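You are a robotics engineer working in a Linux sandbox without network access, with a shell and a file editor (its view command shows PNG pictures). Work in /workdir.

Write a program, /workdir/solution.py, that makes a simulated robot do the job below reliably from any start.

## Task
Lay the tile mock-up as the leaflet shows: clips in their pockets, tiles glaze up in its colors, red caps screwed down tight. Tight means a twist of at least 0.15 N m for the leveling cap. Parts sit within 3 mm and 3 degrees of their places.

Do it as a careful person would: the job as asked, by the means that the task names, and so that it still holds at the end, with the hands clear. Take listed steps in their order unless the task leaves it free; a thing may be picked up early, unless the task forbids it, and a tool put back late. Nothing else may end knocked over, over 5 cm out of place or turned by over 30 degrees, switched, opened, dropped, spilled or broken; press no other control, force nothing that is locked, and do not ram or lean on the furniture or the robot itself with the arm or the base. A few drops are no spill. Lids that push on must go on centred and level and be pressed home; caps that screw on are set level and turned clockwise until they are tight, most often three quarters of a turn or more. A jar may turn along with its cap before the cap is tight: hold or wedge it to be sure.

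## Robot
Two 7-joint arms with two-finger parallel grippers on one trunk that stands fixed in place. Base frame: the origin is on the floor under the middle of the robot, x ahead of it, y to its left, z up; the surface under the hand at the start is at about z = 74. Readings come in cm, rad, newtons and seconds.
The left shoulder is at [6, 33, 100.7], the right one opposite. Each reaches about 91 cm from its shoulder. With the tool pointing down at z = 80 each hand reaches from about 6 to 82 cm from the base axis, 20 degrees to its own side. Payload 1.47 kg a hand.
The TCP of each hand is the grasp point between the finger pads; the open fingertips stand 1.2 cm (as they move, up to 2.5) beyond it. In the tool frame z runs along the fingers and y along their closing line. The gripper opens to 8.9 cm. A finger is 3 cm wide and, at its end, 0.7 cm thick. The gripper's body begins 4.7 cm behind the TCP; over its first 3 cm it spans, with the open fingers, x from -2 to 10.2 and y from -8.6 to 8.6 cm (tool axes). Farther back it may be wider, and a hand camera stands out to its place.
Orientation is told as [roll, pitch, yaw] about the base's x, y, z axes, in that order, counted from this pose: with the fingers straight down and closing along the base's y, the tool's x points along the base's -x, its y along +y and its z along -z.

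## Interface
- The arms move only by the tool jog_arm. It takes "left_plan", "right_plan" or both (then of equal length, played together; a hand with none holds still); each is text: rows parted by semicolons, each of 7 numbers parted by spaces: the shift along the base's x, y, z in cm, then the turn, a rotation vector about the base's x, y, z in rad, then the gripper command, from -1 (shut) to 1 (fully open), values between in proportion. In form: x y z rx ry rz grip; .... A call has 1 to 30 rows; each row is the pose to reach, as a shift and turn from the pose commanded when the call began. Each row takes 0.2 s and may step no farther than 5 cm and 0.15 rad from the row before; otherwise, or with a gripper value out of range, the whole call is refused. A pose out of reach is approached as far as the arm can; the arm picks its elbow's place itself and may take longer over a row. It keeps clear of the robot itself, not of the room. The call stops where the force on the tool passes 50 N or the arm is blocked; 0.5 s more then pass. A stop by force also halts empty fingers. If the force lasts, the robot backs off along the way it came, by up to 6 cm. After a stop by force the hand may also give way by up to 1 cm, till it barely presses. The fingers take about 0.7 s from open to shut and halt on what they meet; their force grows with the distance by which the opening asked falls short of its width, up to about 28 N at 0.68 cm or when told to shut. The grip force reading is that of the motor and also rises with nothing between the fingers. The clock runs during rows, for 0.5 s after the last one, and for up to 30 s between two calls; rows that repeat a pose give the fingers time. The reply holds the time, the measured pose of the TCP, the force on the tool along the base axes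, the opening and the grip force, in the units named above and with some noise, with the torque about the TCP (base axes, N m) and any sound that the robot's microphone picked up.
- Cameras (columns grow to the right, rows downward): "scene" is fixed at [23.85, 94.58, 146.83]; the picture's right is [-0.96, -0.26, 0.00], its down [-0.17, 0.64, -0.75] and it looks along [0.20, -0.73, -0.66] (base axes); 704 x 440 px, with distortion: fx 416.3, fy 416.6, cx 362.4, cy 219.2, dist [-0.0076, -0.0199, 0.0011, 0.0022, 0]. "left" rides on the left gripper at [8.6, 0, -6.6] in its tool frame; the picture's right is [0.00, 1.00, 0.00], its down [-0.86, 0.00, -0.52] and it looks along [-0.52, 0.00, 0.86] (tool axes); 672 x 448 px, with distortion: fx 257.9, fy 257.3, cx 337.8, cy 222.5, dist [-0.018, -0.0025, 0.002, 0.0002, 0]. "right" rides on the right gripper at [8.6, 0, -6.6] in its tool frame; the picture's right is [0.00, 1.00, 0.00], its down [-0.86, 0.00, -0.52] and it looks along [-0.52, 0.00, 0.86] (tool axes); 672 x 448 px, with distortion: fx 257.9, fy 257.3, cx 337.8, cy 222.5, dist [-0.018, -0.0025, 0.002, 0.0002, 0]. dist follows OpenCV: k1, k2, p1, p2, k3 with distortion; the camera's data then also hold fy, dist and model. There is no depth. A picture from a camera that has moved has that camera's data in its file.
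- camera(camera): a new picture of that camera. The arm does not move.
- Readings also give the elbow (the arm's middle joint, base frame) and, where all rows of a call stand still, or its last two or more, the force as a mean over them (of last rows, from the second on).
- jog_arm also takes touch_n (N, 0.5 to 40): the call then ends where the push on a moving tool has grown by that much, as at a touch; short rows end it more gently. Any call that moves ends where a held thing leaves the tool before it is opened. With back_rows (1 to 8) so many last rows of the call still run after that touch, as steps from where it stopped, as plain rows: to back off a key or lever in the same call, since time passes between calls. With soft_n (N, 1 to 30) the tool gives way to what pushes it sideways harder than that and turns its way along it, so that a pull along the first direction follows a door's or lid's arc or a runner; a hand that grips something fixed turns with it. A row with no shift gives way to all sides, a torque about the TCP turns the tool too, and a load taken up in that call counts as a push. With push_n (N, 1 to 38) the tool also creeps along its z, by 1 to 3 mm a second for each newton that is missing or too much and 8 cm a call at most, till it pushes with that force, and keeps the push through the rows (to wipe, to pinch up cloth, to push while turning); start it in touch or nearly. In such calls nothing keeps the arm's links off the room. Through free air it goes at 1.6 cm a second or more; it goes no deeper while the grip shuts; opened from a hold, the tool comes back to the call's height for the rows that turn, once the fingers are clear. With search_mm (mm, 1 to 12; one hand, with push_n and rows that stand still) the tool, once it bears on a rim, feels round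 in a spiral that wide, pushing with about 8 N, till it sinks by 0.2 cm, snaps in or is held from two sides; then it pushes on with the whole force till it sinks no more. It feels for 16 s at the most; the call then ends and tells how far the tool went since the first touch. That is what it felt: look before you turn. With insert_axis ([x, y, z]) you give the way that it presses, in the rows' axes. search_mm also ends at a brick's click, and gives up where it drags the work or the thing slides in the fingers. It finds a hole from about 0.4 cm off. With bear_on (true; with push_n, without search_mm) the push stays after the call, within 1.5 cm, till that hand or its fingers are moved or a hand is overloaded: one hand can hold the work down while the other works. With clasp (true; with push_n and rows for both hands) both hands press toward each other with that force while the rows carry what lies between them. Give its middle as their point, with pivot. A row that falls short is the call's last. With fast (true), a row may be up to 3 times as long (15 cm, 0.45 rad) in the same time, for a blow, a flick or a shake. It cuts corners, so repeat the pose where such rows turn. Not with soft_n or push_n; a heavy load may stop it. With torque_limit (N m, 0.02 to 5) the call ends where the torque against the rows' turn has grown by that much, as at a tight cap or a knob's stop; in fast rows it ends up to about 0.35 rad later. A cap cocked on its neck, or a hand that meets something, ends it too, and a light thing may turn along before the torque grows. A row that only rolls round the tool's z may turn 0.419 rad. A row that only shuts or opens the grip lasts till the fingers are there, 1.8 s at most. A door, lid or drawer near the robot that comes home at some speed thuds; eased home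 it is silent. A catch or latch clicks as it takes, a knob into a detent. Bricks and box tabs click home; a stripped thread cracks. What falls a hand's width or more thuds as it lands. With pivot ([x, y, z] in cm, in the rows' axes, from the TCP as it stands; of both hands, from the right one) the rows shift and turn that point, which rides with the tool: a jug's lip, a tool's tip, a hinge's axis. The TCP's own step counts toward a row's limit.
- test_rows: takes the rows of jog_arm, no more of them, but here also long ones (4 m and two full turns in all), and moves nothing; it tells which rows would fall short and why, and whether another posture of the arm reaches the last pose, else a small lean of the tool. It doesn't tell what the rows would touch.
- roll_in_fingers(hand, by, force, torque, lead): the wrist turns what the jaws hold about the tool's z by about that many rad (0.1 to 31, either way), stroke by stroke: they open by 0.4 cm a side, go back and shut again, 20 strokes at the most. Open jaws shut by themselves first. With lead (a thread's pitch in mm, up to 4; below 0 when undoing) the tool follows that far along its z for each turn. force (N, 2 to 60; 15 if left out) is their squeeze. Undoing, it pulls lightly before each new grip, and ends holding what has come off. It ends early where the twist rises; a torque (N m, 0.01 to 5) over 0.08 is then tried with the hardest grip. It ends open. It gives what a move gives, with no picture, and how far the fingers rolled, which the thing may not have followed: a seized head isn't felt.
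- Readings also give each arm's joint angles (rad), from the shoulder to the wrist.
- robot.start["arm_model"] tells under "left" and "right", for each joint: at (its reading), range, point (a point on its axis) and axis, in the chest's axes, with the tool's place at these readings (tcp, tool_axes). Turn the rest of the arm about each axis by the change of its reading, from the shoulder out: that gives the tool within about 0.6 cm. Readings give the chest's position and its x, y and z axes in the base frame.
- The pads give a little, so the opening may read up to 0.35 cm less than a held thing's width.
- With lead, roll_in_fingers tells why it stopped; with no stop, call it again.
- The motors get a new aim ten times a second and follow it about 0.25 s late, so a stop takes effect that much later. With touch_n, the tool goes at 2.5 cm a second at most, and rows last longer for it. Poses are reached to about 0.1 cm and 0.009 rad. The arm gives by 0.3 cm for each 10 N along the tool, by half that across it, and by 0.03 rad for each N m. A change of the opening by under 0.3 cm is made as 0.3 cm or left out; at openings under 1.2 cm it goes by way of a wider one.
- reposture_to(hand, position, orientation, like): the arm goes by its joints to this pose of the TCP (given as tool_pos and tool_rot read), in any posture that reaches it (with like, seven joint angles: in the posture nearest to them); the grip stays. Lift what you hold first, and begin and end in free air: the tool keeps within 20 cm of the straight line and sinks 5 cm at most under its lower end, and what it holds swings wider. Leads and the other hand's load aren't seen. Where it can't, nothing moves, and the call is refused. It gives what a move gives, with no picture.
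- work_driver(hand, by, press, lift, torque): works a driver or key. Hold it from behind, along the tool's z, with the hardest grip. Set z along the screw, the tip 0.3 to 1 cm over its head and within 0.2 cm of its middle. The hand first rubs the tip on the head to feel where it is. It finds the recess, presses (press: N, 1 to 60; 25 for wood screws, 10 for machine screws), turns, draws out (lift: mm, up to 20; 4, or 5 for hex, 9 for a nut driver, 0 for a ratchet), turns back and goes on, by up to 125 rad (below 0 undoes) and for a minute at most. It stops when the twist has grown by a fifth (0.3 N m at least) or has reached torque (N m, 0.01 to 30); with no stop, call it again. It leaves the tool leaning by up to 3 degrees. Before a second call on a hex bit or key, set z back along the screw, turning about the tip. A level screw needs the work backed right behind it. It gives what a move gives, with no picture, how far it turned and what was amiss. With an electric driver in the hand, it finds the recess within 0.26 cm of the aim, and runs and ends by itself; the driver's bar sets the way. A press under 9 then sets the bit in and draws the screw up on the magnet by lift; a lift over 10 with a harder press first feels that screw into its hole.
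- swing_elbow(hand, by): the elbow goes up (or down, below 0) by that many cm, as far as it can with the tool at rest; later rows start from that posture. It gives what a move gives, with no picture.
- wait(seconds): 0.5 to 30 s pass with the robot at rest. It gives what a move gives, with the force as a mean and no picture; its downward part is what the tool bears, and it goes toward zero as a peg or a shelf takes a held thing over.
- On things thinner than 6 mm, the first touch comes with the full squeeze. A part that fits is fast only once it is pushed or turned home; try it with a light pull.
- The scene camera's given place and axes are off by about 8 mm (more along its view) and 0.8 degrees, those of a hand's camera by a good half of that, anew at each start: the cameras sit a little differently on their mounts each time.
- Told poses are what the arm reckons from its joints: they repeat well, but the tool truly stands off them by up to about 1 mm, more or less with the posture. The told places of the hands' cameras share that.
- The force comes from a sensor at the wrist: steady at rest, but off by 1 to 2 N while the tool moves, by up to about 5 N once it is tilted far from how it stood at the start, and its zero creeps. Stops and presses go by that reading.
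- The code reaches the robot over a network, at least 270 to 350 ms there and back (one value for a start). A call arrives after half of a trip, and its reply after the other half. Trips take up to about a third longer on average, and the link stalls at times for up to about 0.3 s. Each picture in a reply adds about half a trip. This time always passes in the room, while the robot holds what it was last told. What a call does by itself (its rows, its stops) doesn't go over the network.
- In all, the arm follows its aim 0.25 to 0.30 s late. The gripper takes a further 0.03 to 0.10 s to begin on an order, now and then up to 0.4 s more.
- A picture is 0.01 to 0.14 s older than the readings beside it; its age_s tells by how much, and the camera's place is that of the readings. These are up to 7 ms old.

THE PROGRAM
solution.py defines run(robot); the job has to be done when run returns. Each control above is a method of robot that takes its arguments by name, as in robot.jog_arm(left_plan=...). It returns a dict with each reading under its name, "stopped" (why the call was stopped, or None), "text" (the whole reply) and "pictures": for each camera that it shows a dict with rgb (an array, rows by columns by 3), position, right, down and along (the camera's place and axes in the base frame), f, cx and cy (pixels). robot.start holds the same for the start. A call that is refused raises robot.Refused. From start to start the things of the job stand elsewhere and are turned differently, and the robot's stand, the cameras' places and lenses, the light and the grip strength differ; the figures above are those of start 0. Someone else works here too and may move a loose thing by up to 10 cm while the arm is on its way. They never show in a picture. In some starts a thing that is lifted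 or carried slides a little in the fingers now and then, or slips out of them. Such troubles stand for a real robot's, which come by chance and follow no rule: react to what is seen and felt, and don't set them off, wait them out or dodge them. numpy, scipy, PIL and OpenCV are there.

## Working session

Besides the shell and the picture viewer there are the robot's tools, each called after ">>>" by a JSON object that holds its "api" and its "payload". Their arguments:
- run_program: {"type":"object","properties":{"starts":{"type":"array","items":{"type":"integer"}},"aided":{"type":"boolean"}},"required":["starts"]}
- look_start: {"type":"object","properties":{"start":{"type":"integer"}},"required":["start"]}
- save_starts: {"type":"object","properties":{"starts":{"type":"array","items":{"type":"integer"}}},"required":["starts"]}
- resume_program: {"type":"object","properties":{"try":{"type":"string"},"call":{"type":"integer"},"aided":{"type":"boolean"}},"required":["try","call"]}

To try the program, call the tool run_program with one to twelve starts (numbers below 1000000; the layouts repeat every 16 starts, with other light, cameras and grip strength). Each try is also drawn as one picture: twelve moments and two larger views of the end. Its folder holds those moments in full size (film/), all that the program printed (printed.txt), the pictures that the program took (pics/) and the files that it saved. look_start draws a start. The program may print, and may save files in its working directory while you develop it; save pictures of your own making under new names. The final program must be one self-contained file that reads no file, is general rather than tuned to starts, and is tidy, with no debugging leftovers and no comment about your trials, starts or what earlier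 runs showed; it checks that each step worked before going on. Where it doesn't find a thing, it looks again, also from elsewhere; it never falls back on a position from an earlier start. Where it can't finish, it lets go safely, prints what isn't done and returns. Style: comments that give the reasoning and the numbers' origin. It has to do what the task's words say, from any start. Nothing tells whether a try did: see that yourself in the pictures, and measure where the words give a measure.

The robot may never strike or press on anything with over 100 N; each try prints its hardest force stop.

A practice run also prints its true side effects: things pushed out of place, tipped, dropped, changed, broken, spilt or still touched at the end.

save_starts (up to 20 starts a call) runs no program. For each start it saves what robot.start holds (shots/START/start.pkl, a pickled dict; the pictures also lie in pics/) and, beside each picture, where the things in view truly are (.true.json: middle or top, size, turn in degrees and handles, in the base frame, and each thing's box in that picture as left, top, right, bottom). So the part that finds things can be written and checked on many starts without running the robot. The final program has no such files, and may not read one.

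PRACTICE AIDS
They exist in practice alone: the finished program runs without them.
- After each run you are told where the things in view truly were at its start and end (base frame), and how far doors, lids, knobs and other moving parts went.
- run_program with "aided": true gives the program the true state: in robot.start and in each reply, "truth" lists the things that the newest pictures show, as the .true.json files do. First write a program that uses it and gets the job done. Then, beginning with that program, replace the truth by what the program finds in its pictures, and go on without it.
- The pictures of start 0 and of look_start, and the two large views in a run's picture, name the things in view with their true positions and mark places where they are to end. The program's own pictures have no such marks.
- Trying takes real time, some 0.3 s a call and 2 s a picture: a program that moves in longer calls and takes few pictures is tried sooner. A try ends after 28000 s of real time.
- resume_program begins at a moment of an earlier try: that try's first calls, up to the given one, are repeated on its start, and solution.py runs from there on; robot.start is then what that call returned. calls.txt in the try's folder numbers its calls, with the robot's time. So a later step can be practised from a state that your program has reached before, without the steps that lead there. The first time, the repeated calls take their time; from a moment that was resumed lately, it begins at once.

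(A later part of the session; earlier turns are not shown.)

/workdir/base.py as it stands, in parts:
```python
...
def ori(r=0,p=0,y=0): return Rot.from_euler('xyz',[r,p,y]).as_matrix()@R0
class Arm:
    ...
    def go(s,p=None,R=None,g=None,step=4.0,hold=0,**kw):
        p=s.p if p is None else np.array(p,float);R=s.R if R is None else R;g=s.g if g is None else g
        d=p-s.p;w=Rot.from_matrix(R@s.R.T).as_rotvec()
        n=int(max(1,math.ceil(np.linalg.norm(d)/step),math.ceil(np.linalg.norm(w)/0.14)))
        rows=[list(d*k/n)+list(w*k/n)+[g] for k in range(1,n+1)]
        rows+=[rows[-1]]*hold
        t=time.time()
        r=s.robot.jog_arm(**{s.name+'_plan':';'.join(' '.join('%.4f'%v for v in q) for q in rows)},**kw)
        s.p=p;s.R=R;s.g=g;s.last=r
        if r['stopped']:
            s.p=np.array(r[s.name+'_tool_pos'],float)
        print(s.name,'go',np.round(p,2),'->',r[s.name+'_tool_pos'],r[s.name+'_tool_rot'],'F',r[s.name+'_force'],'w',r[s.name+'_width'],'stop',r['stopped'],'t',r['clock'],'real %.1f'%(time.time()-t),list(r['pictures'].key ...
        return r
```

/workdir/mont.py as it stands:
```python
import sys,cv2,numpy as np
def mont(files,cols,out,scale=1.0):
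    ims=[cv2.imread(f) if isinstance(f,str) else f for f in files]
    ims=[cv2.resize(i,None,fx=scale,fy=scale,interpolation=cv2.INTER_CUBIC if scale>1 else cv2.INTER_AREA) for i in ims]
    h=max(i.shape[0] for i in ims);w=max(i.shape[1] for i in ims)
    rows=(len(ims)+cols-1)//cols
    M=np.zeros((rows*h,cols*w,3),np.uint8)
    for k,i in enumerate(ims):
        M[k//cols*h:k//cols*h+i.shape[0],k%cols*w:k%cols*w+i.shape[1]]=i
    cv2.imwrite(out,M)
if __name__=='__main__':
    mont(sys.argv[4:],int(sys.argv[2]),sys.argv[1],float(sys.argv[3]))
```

View /workdir/v/a.png

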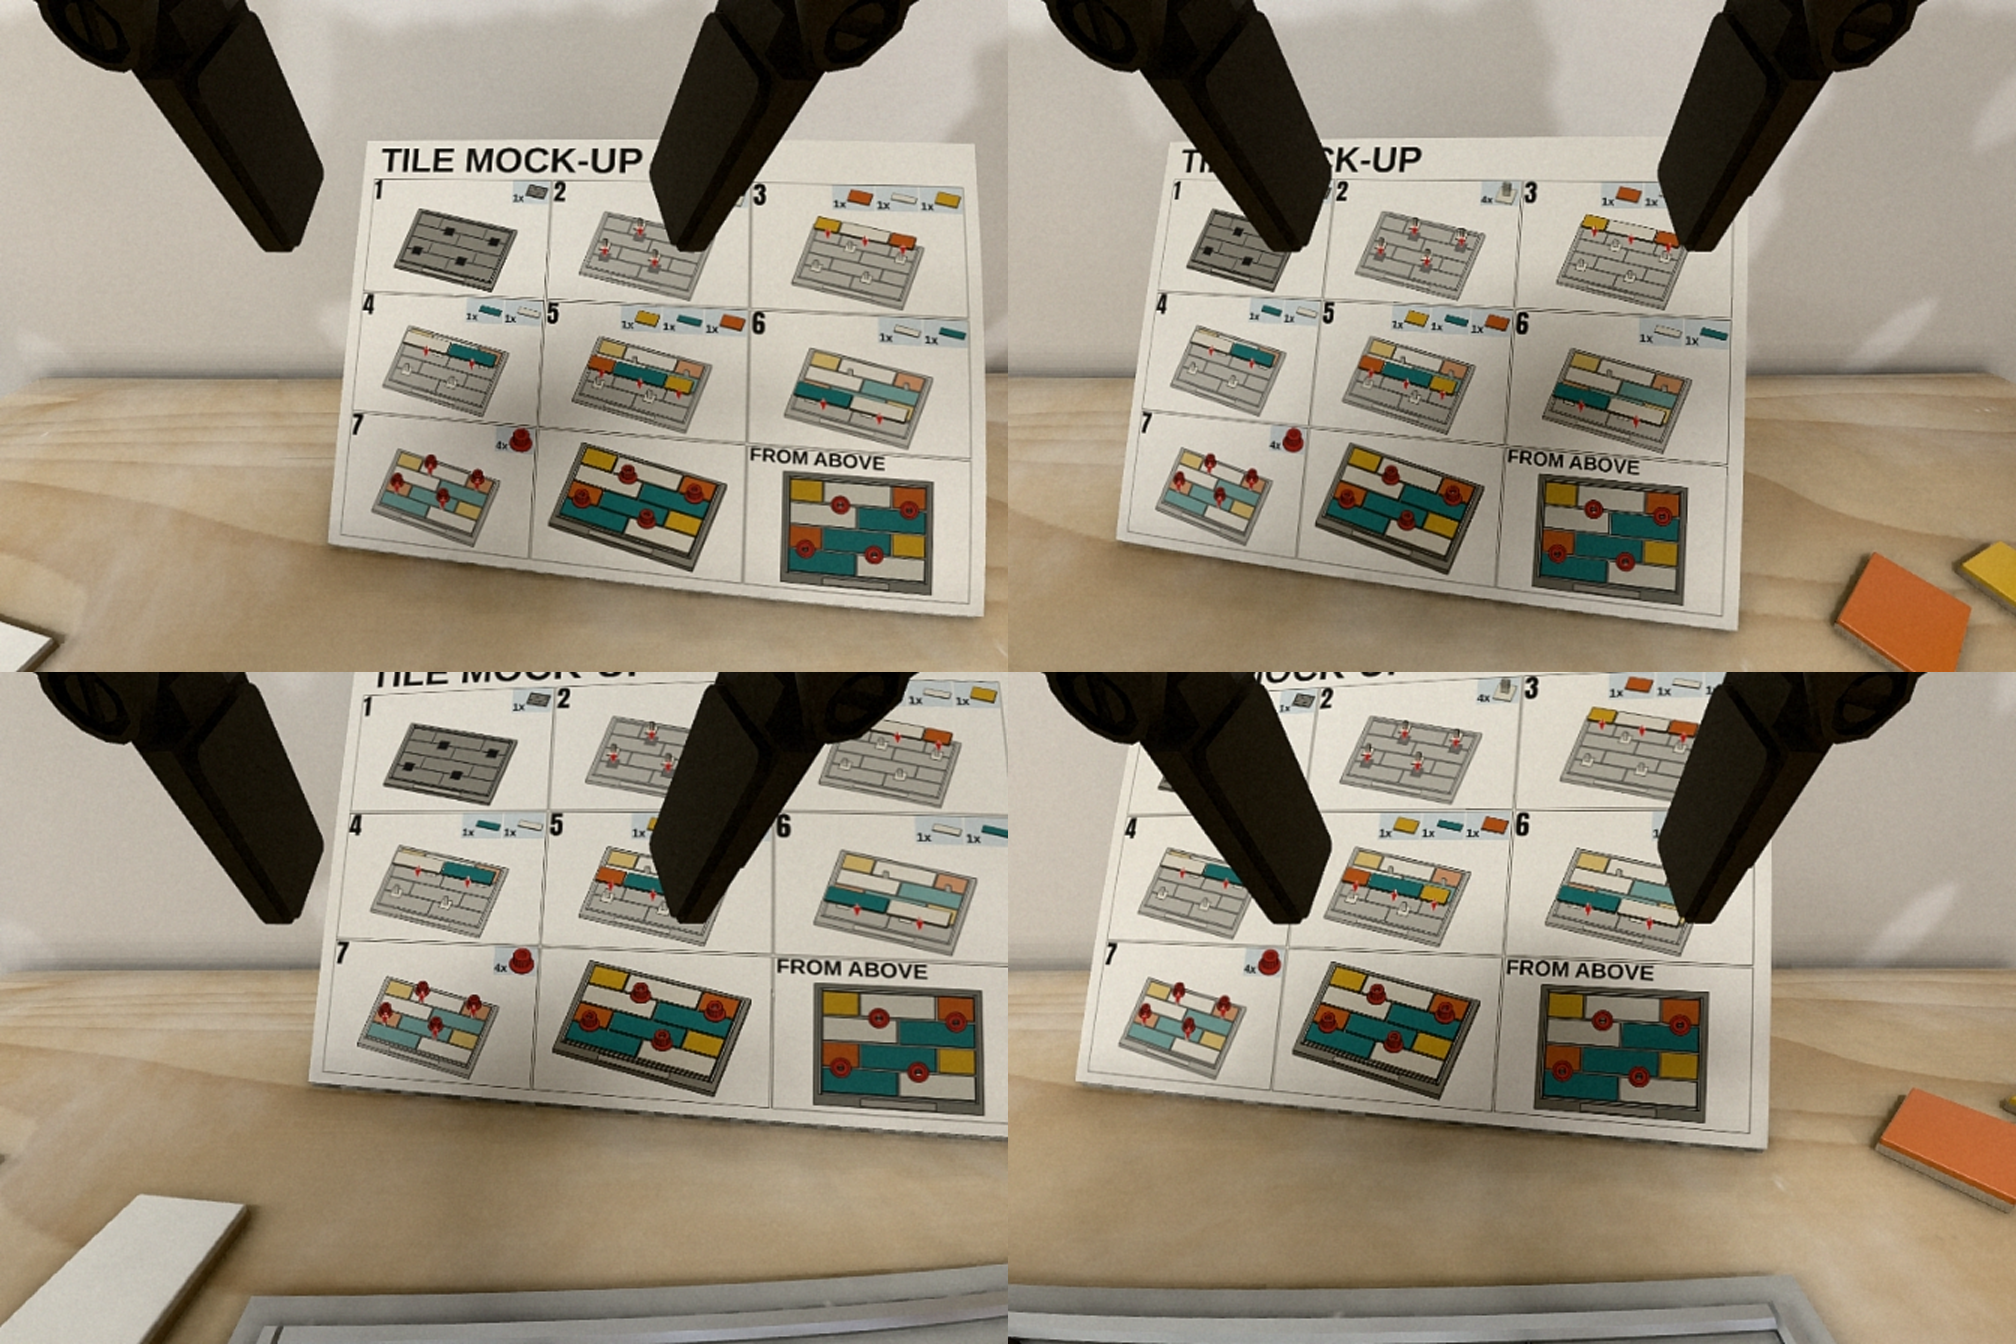

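View /workdir/v/b.png

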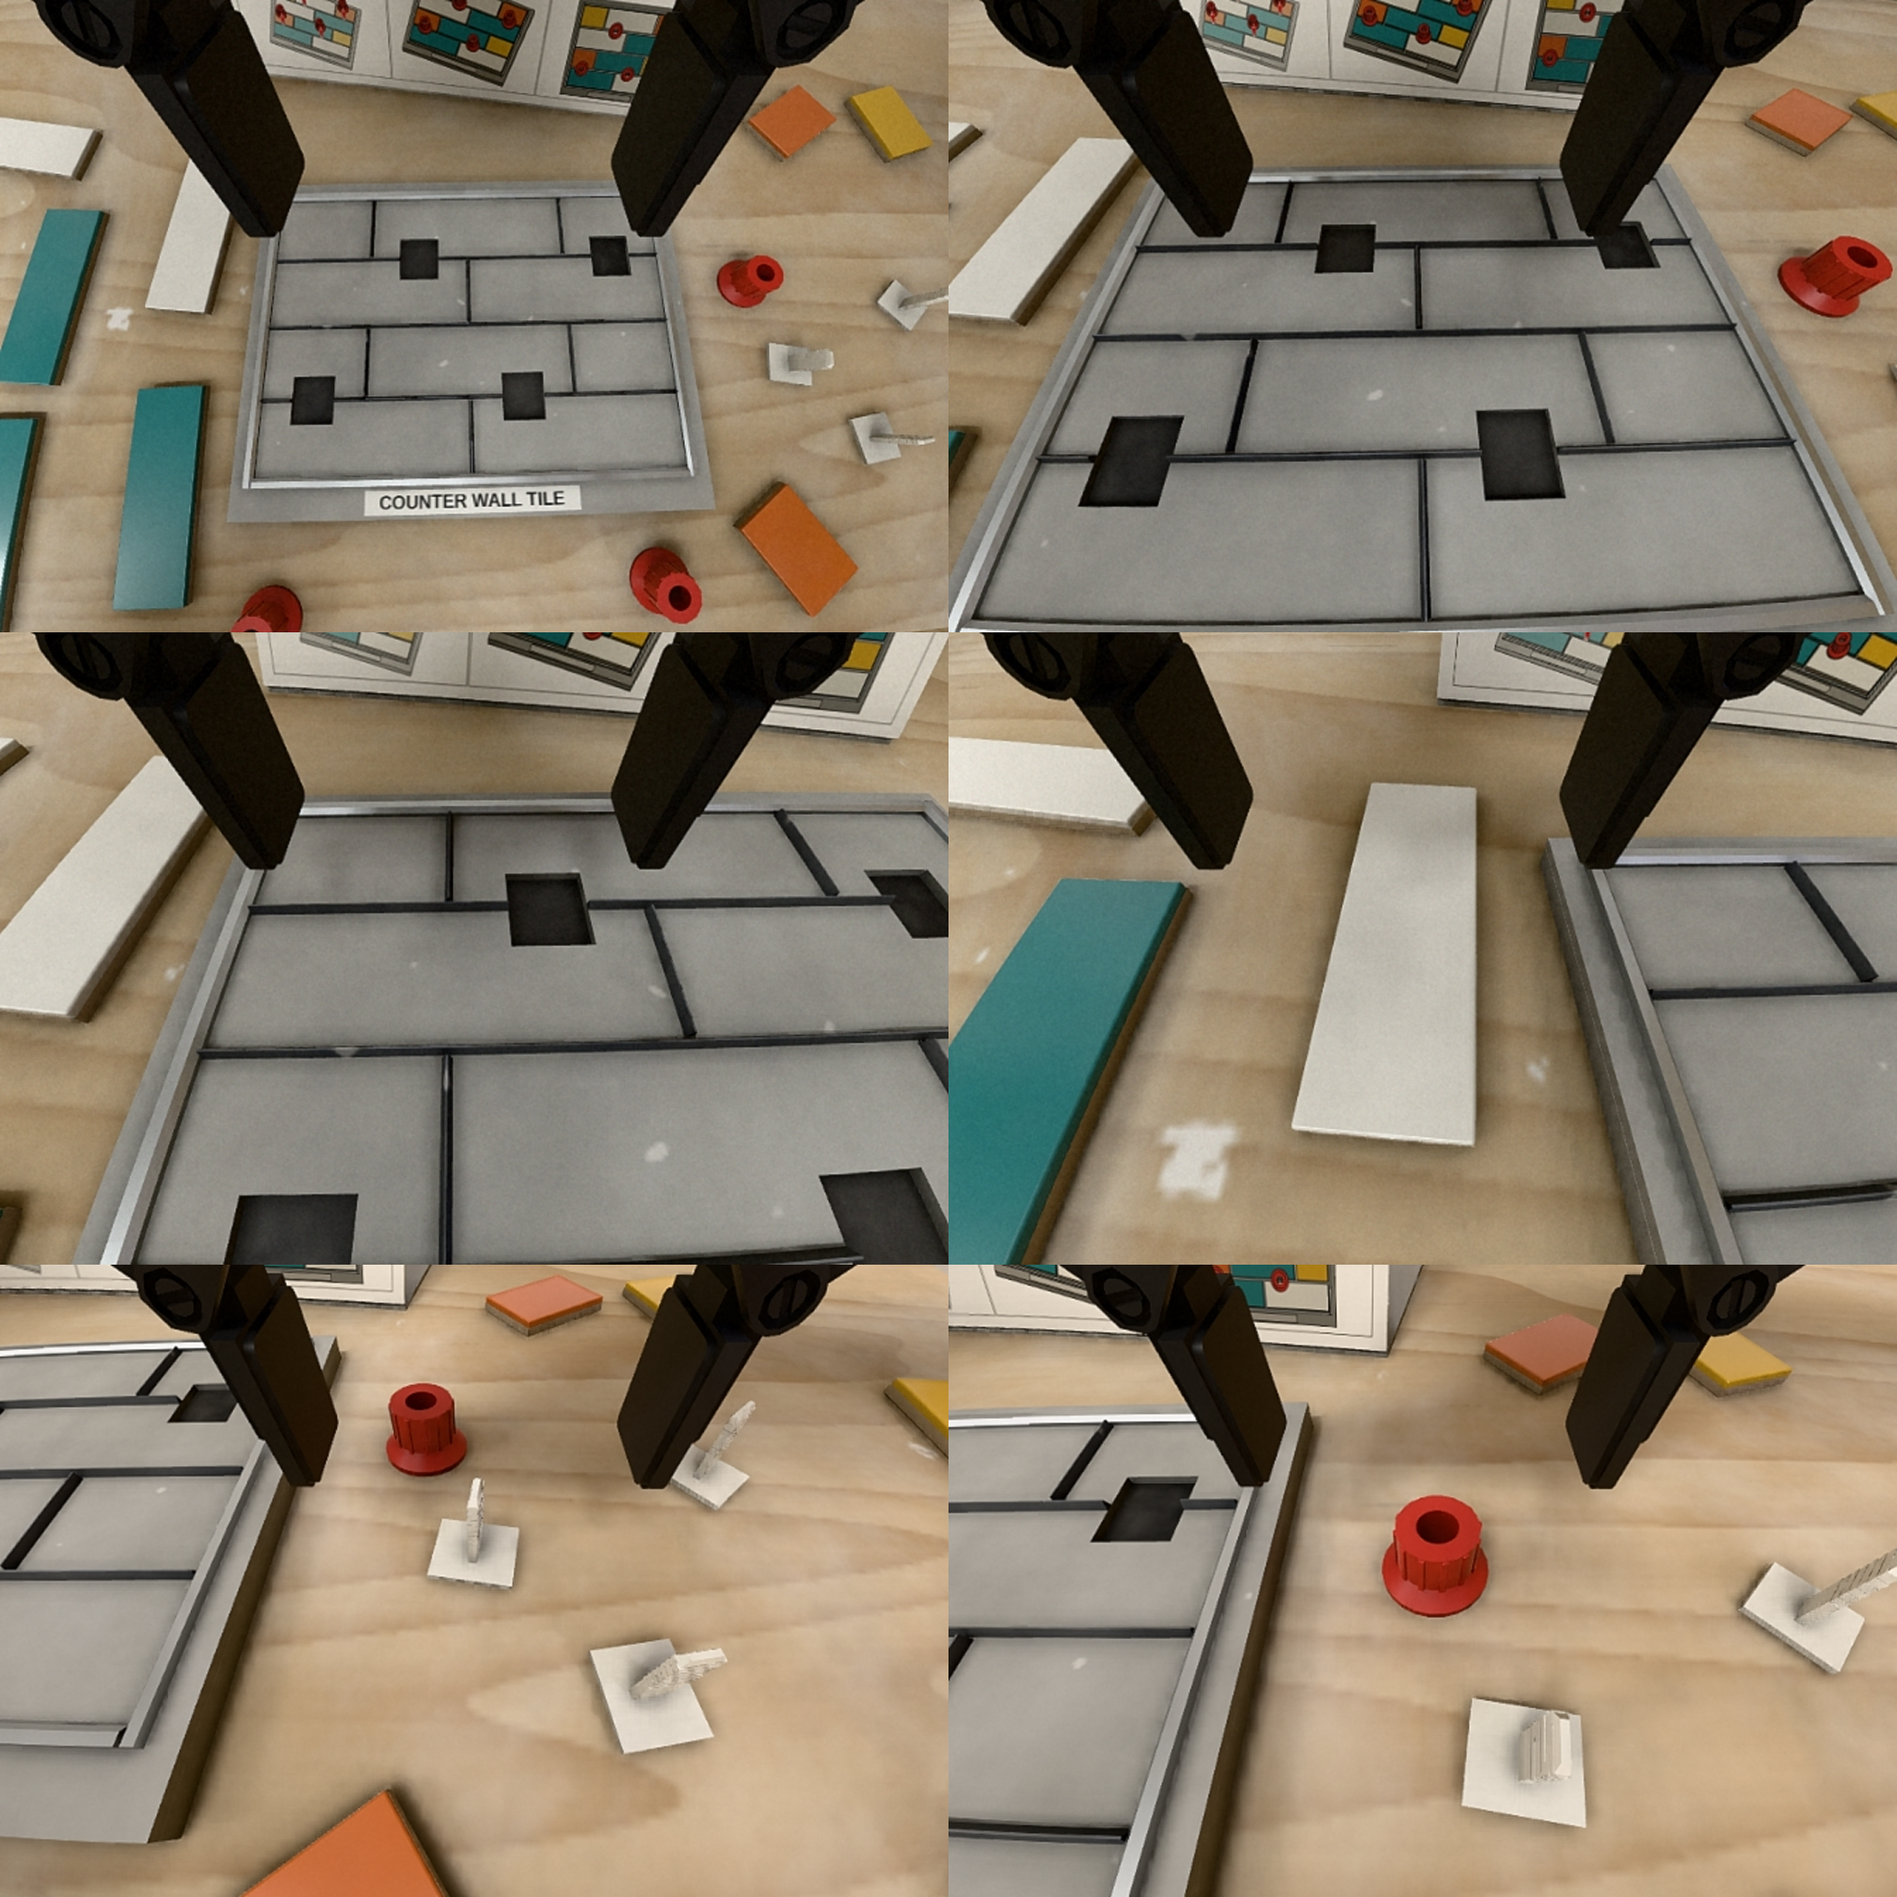

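```bash
cd /workdir; python3 - <<'E'
import json,pickle,numpy as np
for i in range(16):
    T=json.load(open(f'shots/{i}/pics/000_scene.true.json'))['things']
    s=''
    for t in T:
        c=np.array(t['centre'][:2]);dl=np.linalg.norm(c-[6,33]);dr=np.linalg.norm(c-[6,-33])
        if min(dl,dr)>70: s+=' %s(%.0f,%.0f,yaw%d d%.1f)'%(t['name'][:4]+t['name'][-4:],c[0],c[1],t['yaw'],min(dl,dr))
        assert t['tilt']==0
    print(i,s)
E
python3 - <<'E'
s=open('/workdir/base.py').read()
s=s.replace("print(s.name,'go'","log(s.name,'go'").replace(",'real %.1f'%(time.time()-t),list(r['pictures'].keys()))",",r[s.name+'_moment'],r[s.name+'_gripper_force'])")
s+='''
LOG=open('log.txt','w')
def log(*a): print(*a,file=LOG,flush=True)
def snap(a,n):
    r=a.robot.camera(camera=a.name);p=r['pictures'][a.name];p['tool_pos']=a.last[a.name+'_tool_pos'];p['tool_rot']=a.last[a.name+'_tool_rot'];p['hand']=a.name;p['width']=a.last[a.name+'_width']
    pickle.dump(p,open(n+'.pkl','wb'));cv2.imwrite(n+'.png',p['rgb'][::-1,::-1,::-1]);return r
def G(w): return w/8.9*2-1
def touch(a,p,z1,tag,R=None,g=None):
    a.go(p,R,g,hold=3)
    r=a.go([p[0],p[1],z1],step=0.15,touch_n=2)
    a.last=r=a.robot.wait(seconds=0.5)
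    log('TOUCH',tag,r[a.name+'_tool_pos'],r[a.name+'_force'],r[a.name+'_width'])
    a.go([p[0],p[1],p[2]])
'''
open('/workdir/base.py','w').write(s)
E
cat base.py > solution.py; cat >> solution.py <<'E'
def run(robot):
    L=Arm(robot,'left');R=Arm(robot,'right')
    R.go([40,-40,104])
    k=0
    for p,o in [([45,7,95],(0,0.3,0)),([45,7,92],(0,0.2,1.0)),([45,7,92],(0,0.2,1.57)),([45,7,85],(0,0,1.57)),([45,15,82],(0,0,1.57)),([45,7,92],(0,0.2,0.3)),([45,7,92],(0,0.2,-1.0)),([45,7,86],(0,0,-1.57)),([45,0,82],(0,0,-1.57)),([45,7,88],(0.4,0,0)),([45,7,88],(-0.4,0,0)),([48,7,84],(0,-0.3,0)),([42,7,84],(0,0.5,0)),([41,2,80],(0,0,0)),([37,18,79.5],(0,0,0))]:
        L.go(p,ori(*o),hold=1);snap(L,'cal%d'%k);k+=1
    L.go([56,40,82],ori())
    L.go([70,33,82],ori())
    for w in (8.9,7.4,6,5,3,1.5,0):
        touch(L,[68,33,77.5],74.5,'table w%.1f'%w,g=G(w))
    L.go([60,20,84])
    touch(L,[43,7,79],76,'floor')
    touch(L,[45.9,7,79],76,'rib')
    touch(L,[43,-6,79],76,'floor2')
    L.go([45,7,84])
    L.go([45,7,84],ori(0,0,1.57))
    # corrections
    for i in range(3):
        tgt=np.array([45.+2*i,7+3*i,84-i]);L.go(tgt)
        for j in range(4):
            e=tgt-np.array(L.last['left_tool_pos']);Re=ori(0,0,1.57)@ori(*L.last['left_tool_rot']).T
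            L.go(L.p+e,Re@L.R)
        L.R=L.R
    r=snap(L,'last');log({k:v for k,v in r.items() if k not in('truth','pictures')});log(r['pictures']['left']['position'],L.last['left_tool_pos'])
E
```

```text
0 
1  walltile(77,61,yaw132 d76.2) halftile(72,10,yaw23 d70.0) leveclip(87,-19,yaw-77 d81.9) leveclip(77,-19,yaw-122 d72.7)
2 
3  halftile(84,-15,yaw-30 d80.6)
4  leveclip(75,-14,yaw-66 d71.6)
5  halftile(87,-27,yaw-64 d81.1)
6  halftile(83,-18,yaw97 d78.3) walltile(76,56,yaw-133 d74.1) leveclip(76,-22,yaw144 d71.0)
7 
8 
9  walltile(84,47,yaw176 d79.5) walltile(79,35,yaw-166 d72.6) leveclip(87,-36,yaw124 d80.9)
10  halftile(78,-15,yaw98 d74.1)
11  halftile(78,-10,yaw14 d75.1) walltile(78,57,yaw-44 d76.4)
12  halftile(78,-41,yaw-45 d72.3) leveclip(80,-29,yaw-19 d73.7)
13  halftile(89,-22,yaw-56 d84.1) walltile(80,50,yaw-79 d76.3) halftile(74,-18,yaw-31 d70.0) walltile(78,7,yaw80 d76.4) leveclip(78,-42,yaw-175 d72.2) leveclip(77,-9,yaw163 d75.1)
14  walltile(79,37,yaw138 d73.5) halftile(85,-36,yaw74 d79.3) halftile(76,-41,yaw-11 d70.4)
15 
```

>>> {"api": "run_program", "payload": {"starts": [0]}}

```text
start 0: the program ran to its end; ended at 161 s after 92 calls; force stops 0; side effects: none; picture: runs/005_start0/film.png
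truly, at the start (base frame, cm): mock-up board middle [44.7, 6.7, 74.9], turned -89.0 degrees; half tile middle [51.2, -47.1, 74.5], turned 1.0 degrees; wall tile middle [62.9, 49.0, 74.5], turned -100.0 degrees; half tile middle [28.9, -16.6, 74.5], turned -144.0 degrees; wall tile middle [54.2, 29.5, 74.5], turned -5.0 degrees; wall tile middle [48.3, 41.2, 74.5], turned -3.0 degrees; half tile middle [65.0, -24.1, 74.5], turned -54.0 degrees; wall tile middle [33.1, 28.9, 74.5], turned 3.0 degrees; half tile middle [65.2, -34.2, 74.5], turned -161.0 degrees; wall tile middle [30.6, 42.0, 74.5], turned -178.0 degrees; wall tile middle [40.3, 57.2, 74.5], turned 92.0 degrees; leveling clip middle [42.0, -19.0, 75.9], turned 171.0 degrees; leveling clip middle [36.2, -24.8, 75.9], turned 99.0 degrees; leveling clip middle [39.1, -42.5, 75.9], turned -143.0 degrees; leveling clip middle [46.9, -30.1, 75.9], turned -48.0 degrees; leveling cap middle [27.0, -6.6, 75.3], turned 161.0 degrees
truly, at the end (base frame, cm): mock-up board middle [50.4, 6.0, 74.9], turned -89.0 degrees; half tile middle [51.2, -47.1, 74.5], turned 1.0 degrees; wall tile middle [62.9, 49.0, 74.5], turned -100.0 degrees; half tile middle [28.9, -16.6, 74.5], turned -144.0 degrees; wall tile middle [54.2, 29.5, 74.5], turned -5.0 degrees; wall tile middle [48.3, 41.2, 74.5], turned -3.0 degrees; half tile middle [65.0, -24.1, 74.5], turned -54.0 degrees; wall tile middle [33.1, 28.9, 74.5], turned 3.0 degrees; half tile middle [65.2, -34.2, 74.5], turned -161.0 degrees; wall tile middle [30.6, 42.0, 74.5], turned -178.0 degrees; wall tile middle [40.3, 57.2, 74.5], turned 92.0 degrees; leveling clip middle [42.0, -19.0, 75.9], turned 171.0 degrees; leveling clip middle [36.2, -24.8, 75.9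], turned 99.0 degrees; leveling clip middle [39.1, -42.5, 75.9], turned -143.0 degrees; leveling clip middle [46.9, -30.1, 75.9], turned -48.0 degrees; leveling cap middle [27.0, -6.6, 75.3], turned 161.0 degrees
```

```bash
cd /workdir/runs/005_start0; grep TOUCH log.txt; tail -19 log.txt | cut -c1-200; head -18 log.txt | cut -c1-150; cd /workdir; python3 mont.py v/a.png 4 0.7 runs/005_start0/cal{0,1,2,3,4,5,6,7,8,9,10,11,12,13,14}.png runs/005_start0/last.png
```

```text
TOUCH table w8.9 [68.04, 33.02, 76.48] [-0.1, -0.2, 0.2] 8.89
TOUCH table w7.4 [68.02, 33.02, 76.5] [0.1, -0.1, 0.2] 7.41
TOUCH table w6.0 [68.0, 32.99, 76.46] [0.1, 0.0, 0.2] 6.01
TOUCH table w5.0 [68.03, 32.98, 76.48] [0.0, 0.0, 0.2] 4.99
TOUCH table w3.0 [68.06, 32.99, 76.63] [0.2, 0.0, 0.5] 3.0
TOUCH table w1.5 [67.95, 32.98, 76.64] [0.1, -0.1, 0.5] 1.48
TOUCH table w0.0 [68.0, 33.04, 76.53] [0.0, -0.2, 0.6] 0.0
TOUCH floor [43.0, 6.96, 77.92] [0.2, -0.1, 0.5] 0.0
TOUCH rib [45.95, 7.05, 78.22] [-0.1, -0.2, 0.6] 0.0
TOUCH floor2 [43.0, -6.01, 77.93] [-0.2, 0.2, 0.4] 0.0
left go [45.  7. 84.] -> [45.03, 6.91, 83.92] [-0.014, 0.064, 0.183] F [-0.1, 0.1, 0.0] w 0.0 stop None t 139.0 [-0.01, -0.02, 0.0] 22.6
left go [45.  7. 84.] -> [45.05, 6.89, 84.01] [-0.012, 0.063, 1.752] F [-0.1, 0.0, 0.2] w 0.0 stop None t 142.3 [0.01, -0.01, 0.0] 22.4
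left go [45.  7. 84.] -> [45.02, 6.98, 84.02] [-0.012, 0.063, 1.752] F [-0.3, -0.3, 0.2] w 0.0 stop None t 144.3 [0.05, -0.03, 0.0] 22.6
left go [44.98  7.02 83.98] -> [44.96, 7.03, 83.95] [0.0, -0.002, 1.574] F [-0.2, -0.5, 0.3] w 0.0 stop None t 145.6 [0.05, -0.02, -0.01] 23.0
left go [45.02  6.99 84.03] -> [44.99, 6.93, 83.95] [0.0, -0.002, 1.567] F [0.0, -0.1, 0.3] w 0.0 stop None t 146.9 [0.01, 0.0, 0.0] 22.5
left go [45.03  7.06 84.08] -> [44.99, 7.03, 84.1] [-0.002, 0.009, 1.567] F [0.1, 0.2, 0.3] w 0.0 stop None t 148.1 [-0.03, 0.02, 0.0] 23.0
left go [45.04  7.03 83.98] -> [45.07, 7.05, 83.98] [0.0, -0.002, 1.576] F [-0.2, -0.3, 0.3] w 0.0 stop None t 149.2 [0.03, -0.03, 0.0] 22.8
left go [47. 10. 83.] -> [47.0, 9.97, 83.04] [0.0, 0.0, 1.576] F [-0.3, -0.4, 0.0] w 0.0 stop None t 150.4 [0.05, -0.04, 0.01] 22.6
left go [47.   10.03 82.96] -> [46.99, 9.99, 82.94] [0.0, -0.002, 1.567] F [0.1, -0.2, 0.3] w 0.0 stop None t 151.6 [0.04, 0.02, 0.0] 22.4
left go [47.01 10.04 83.02] -> [46.98, 10.01, 83.04] [0.0, -0.002, 1.567] F [0.0, -0.3, 0.3] w 0.0 stop None t 152.7 [0.05, 0.01, 0.01] 22.5
left go [47.03 10.03 82.98] -> [46.99, 9.98, 82.93] [0.0, -0.002, 1.576] F [-0.3, 0.0, 0.3] w 0.0 stop None t 153.9 [0.01, -0.04, 0.0] 22.7
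left go [47.04 10.05 83.05] -> [47.07, 10.03, 83.03] [0.0, -0.002, 1.567] F [-0.1, 0.1, 0.2] w 0.0 stop None t 155.0 [-0.01, -0.02, 0.0] 23.0
left go [49. 13. 82.] -> [48.96, 12.98, 81.98] [0.0, 0.0, 1.567] F [0.0, -0.1, 0.1] w 0.0 stop None t 156.2 [0.01, 0.0, 0.0] 22.0
left go [49.04 13.02 82.02] -> [49.05, 13.0, 82.0] [0.0, -0.002, 1.567] F [-0.1, 0.1, 0.2] w 0.0 stop None t 157.3 [-0.01, -0.01, 0.0] 22.3
left go [48.99 13.02 82.02] -> [48.93, 12.99, 82.0] [-0.003, 0.007, 1.576] F [0.0, 0.0, 0.2] w 0.0 stop None t 158.4 [0.0, 0.01, 0.0] 22.7
left go [49.06 13.03 82.02] -> [49.06, 13.04, 81.98] [0.0, -0.002, 1.567] F [-0.2, 0.0, 0.2] w 0.0 stop None t 159.6 [0.0, -0.02, 0.0] 22.7
left go [49.   12.99 82.04] -> [48.94, 12.97, 82.0] [0.0, -0.002, 1.567] F [0.0, 0.1, 0.1] w 0.0 stop None t 160.7 [-0.01, 0.0, 0.0] 21.8
{'stopped': None, 'text': 'taken', 'taken': ''}
[48.94  4.36 88.52] [48.94, 12.97, 82.0]
right go [ 40. -40. 104.] -> [39.98, -40.04, 104.06] [0.002, -0.002, 0.0] F [0.0, 0.1, 0.1] w 8.89 stop None t 1.8 [-0.02, 0.0, 0.0] 0.1
left go [45.  7. 95.] -> [44.98, 7.01, 94.97] [0.002, 0.3, 0.0] F [0.1, -0.1, 0.3] w 8.89 stop None t 3.6 [0.01, 0.01, 0.0] 0.0
left go [45.  7. 92.] -> [45.0, 6.98, 92.06] [-0.002, 0.201, 1.0] F [-0.2, -0.1, 0.2] w 8.89 stop None t 6.9 [0.02, -0.03, 0.01] 0.1
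left go [45.  7. 92.] -> [45.01, 6.99, 92.05] [0.004, 0.201, 1.569] F [-0.3, -0.2, 0.3] w 8.89 stop None t 9.9 [0.04, -0.04, 0.01] 0.0
left go [45.  7. 85.] -> [45.03, 7.02, 85.0] [0.002, -0.004, 1.569] F [0.0, -0.2, 0.1] w 8.89 stop None t 12.0 [0.03, 0.0, 0.0] 0.1
left go [45. 15. 82.] -> [45.0, 14.98, 82.03] [0.002, -0.002, 1.569] F [-0.1, -0.3, 0.3] w 8.89 stop None t 14.2 [0.05, -0.02, 0.0] 0.1
left go [45.  7. 92.] -> [45.0, 7.03, 92.03] [0.0, 0.199, 0.297] F [-0.1, -0.2, 0.1] w 8.89 stop None t 18.0 [0.02, -0.01, -0.01] 0.1
left go [45.  7. 92.] -> [45.03, 7.03, 92.0] [0.0, 0.196, -0.995] F [0.1, -0.2, 0.0] w 8.89 stop None t 21.9 [0.04, 0.01, 0.0] 0.1
left go [45.  7. 86.] -> [45.05, 7.02, 87.98] [-0.012, 0.063, -1.384] F [0.0, -0.4, 0.1] w 8.89 stop None t 24.4 [0.06, 0.0, 0.0] 0.1
left go [45.  0. 82.] -> [44.99, -0.01, 83.99] [-0.012, 0.066, -1.386] F [0.2, 0.1, 0.1] w 8.89 stop None t 26.9 [-0.01, 0.03, 0.0] 0.0
left go [45.  7. 88.] -> [45.0, 7.03, 89.98] [0.379, -0.011, 0.197] F [0.2, 0.0, 0.3] w 8.89 stop None t 30.9 [-0.02, 0.03, 0.01] 0.1
left go [45.  7. 88.] -> [44.95, 7.08, 89.96] [-0.405, 0.129, 0.147] F [0.0, -0.1, 0.1] w 8.89 stop None t 33.8 [0.02, 0.0, 0.0] 0.0
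left go [48.  7. 84.] -> [48.03, 7.03, 85.96] [-0.068, -0.227, 0.189] F [0.0, -0.2, 0.3] w 8.89 stop None t 36.2 [0.03, 0.02, 0.01] 0.2
left go [42.  7. 84.] -> [41.98, 7.03, 86.0] [0.093, 0.555, 0.218] F [0.3, 0.0, 0.4] w 8.89 stop None t 39.1 [0.0, 0.01, -0.01] 0.0
left go [41.  2. 80.] -> [40.95, 1.99, 82.01] [-0.014, 0.064, 0.181] F [-0.1, -0.1, 0.0] w 8.89 stop None t 41.7 [0.01, -0.02, 0.0] 0.2
left go [37.  18.  79.5] -> [36.93, 17.98, 81.46] [-0.015, 0.064, 0.181] F [0.0, 0.0, 0.0] w 8.89 stop None t 44.5 [0.0, 0.0, 0.0] 0.0
left go [56. 40. 82.] -> [55.98, 39.98, 83.97] [-0.017, 0.068, 0.18] F [0.2, 0.0, 0.2] w 8.89 stop None t 47.7 [-0.01, 0.02, 0.0] 0.0
left go [70. 33. 82.] -> [70.01, 33.13, 83.92] [-0.014, 0.07, 0.183] F [0.1, 0.2, 0.4] w 8.89 stop None t 49.5 [-0.02, 0.02, 0.0] 0.1
```

View /workdir/v/a.png

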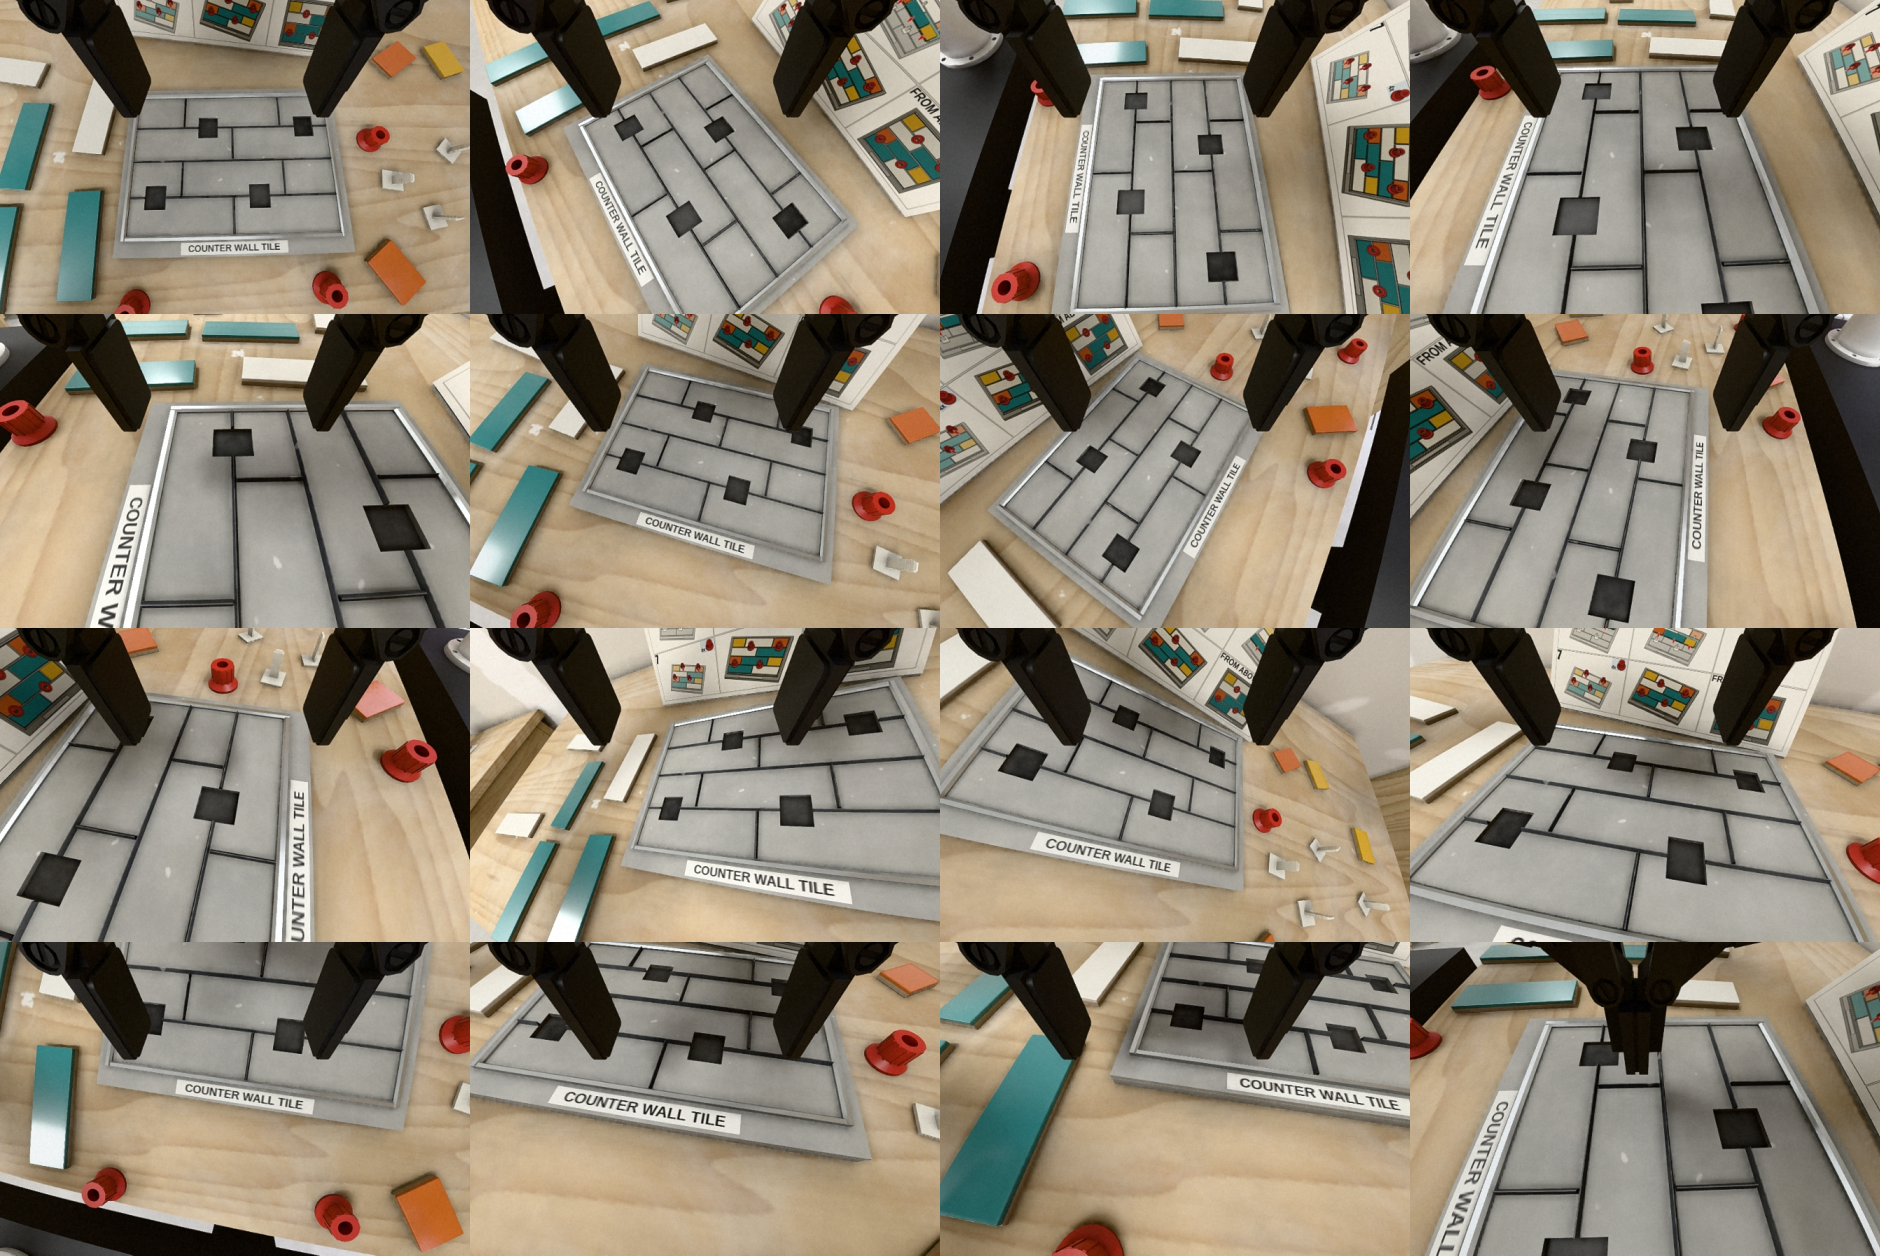

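```bash
cd /workdir; python3 - <<'E'
s=open('/workdir/base.py').read()
s=s.replace("""        if r['stopped']:
            s.p=np.array(r[s.name+'_tool_pos'],float)
""","""        ex={k:v for k,v in r.items() if k not in STD and not k.startswith(('left_','right_')) and 'joints allow' not in k}
        if ex: log('EXTRA',ex)
        if r['stopped'] or np.linalg.norm(p-r[s.name+'_tool_pos'])>0.4:
            s.p=np.array(r[s.name+'_tool_pos'],float);s.R=ori(*r[s.name+'_tool_rot'])
""").replace("r[s.name+'_gripper_force'])","r[s.name+'_gripper_force'],r[s.name+'_joint angles'])")
s+="STD=('stopped','text','clock','truth','pictures','chest position','chest axes')\n"
s=s.replace("a.go(p,R,g,hold=3)","a.go(p,ori() if R is None else R,g,hold=3)")
open('/workdir/base.py','w').write(s)
E
cat base.py > solution.py; cat >> solution.py <<'E'
def run(robot):
    L=Arm(robot,'left');R=Arm(robot,'right')
    R.go([40,-40,104])
    L.go([50,14,95])
    log('Y steps')
    for d in [0.03]*6+[-0.03]*6: L.go(L.p+[0,d,0])
    log('yaw steps')
    y=0
    for d in [0.0015]*5+[-0.0015]*5: y+=d;L.go(R=ori(0,0,y))
    log('same')
    for i in range(3): L.go(hold=i*3)
    log('z steps')
    for d in [-0.5]*4+[-0.05]*4+[0.5]*2: L.go(L.p+[0,0,d])
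    log('slow')
    for d in [-1,-1,1,1]: L.go(L.p+[0,0,d],step=0.1)
    log('touchmode')
    for d in [-1,-1,1,1]: L.go(L.p+[0,0,d],step=0.2,touch_n=3)
    L.go([60,38,84]);L.go([68,33,82],ori())
    for w in (8.9,7.2,5,3,0):
        touch(L,[68,33,77.2],74.5,'table w%.1f'%w,g=G(w))
    L.go([60,20,84])
    L.go([45,7,92],ori(0,0,-1.0));L.go([45,7,86],ori(0,0,-1.57));L.go([45,7,92],ori(0,0,0))
    snap(L,'b')
    r=robot.reposture_to(hand='left',position=[60,33,90],orientation=[0,-0.3,3.1]);log(r['text'])
E
```

```text
(no output)
```

>>> {"api": "run_program", "payload": {"starts": [0]}}

```text
start 0: the program ran to its end; ended at 122 s after 73 calls; force stops 0; side effects: none; picture: runs/006_start0/film.png
truly, at the start (base frame, cm): mock-up board middle [44.7, 6.7, 74.9], turned -89.0 degrees; half tile middle [51.2, -47.1, 74.5], turned 1.0 degrees; wall tile middle [62.9, 49.0, 74.5], turned -100.0 degrees; half tile middle [28.9, -16.6, 74.5], turned -144.0 degrees; wall tile middle [54.2, 29.5, 74.5], turned -5.0 degrees; wall tile middle [48.3, 41.2, 74.5], turned -3.0 degrees; half tile middle [65.0, -24.1, 74.5], turned -54.0 degrees; wall tile middle [33.1, 28.9, 74.5], turned 3.0 degrees; half tile middle [65.2, -34.2, 74.5], turned -161.0 degrees; wall tile middle [30.6, 42.0, 74.5], turned -178.0 degrees; wall tile middle [40.3, 57.2, 74.5], turned 92.0 degrees; leveling clip middle [42.0, -19.0, 75.9], turned 171.0 degrees; leveling clip middle [36.2, -24.8, 75.9], turned 99.0 degrees; leveling clip middle [39.1, -42.5, 75.9], turned -143.0 degrees; leveling clip middle [46.9, -30.1, 75.9], turned -48.0 degrees; leveling cap middle [27.0, -6.6, 75.3], turned 161.0 degrees
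truly, at the end (base frame, cm): mock-up board middle [44.7, 6.7, 74.9], turned -89.0 degrees; half tile middle [51.2, -47.1, 74.5], turned 1.0 degrees; wall tile middle [62.9, 49.0, 74.5], turned -100.0 degrees; half tile middle [28.9, -16.6, 74.5], turned -144.0 degrees; wall tile middle [54.2, 29.5, 74.5], turned -5.0 degrees; wall tile middle [48.3, 41.2, 74.5], turned -3.0 degrees; half tile middle [65.0, -24.1, 74.5], turned -54.0 degrees; wall tile middle [33.1, 28.9, 74.5], turned 3.0 degrees; half tile middle [65.2, -34.2, 74.5], turned -161.0 degrees; wall tile middle [30.6, 42.0, 74.5], turned -178.0 degrees; wall tile middle [40.3, 57.2, 74.5], turned 92.0 degrees; leveling clip middle [42.0, -19.0, 75.9], turned 171.0 degrees; leveling clip middle [36.2, -24.8, 75.9], turned 99.0 degrees; leveling clip middle [39.1, -42.5, 75.9], turned -143.0 degrees; leveling clip middle [46.9, -30.1, 75.9], turned -48.0 degrees; leveling cap middle [27.0, -6.6, 75.3], turned 161.0 degrees
```

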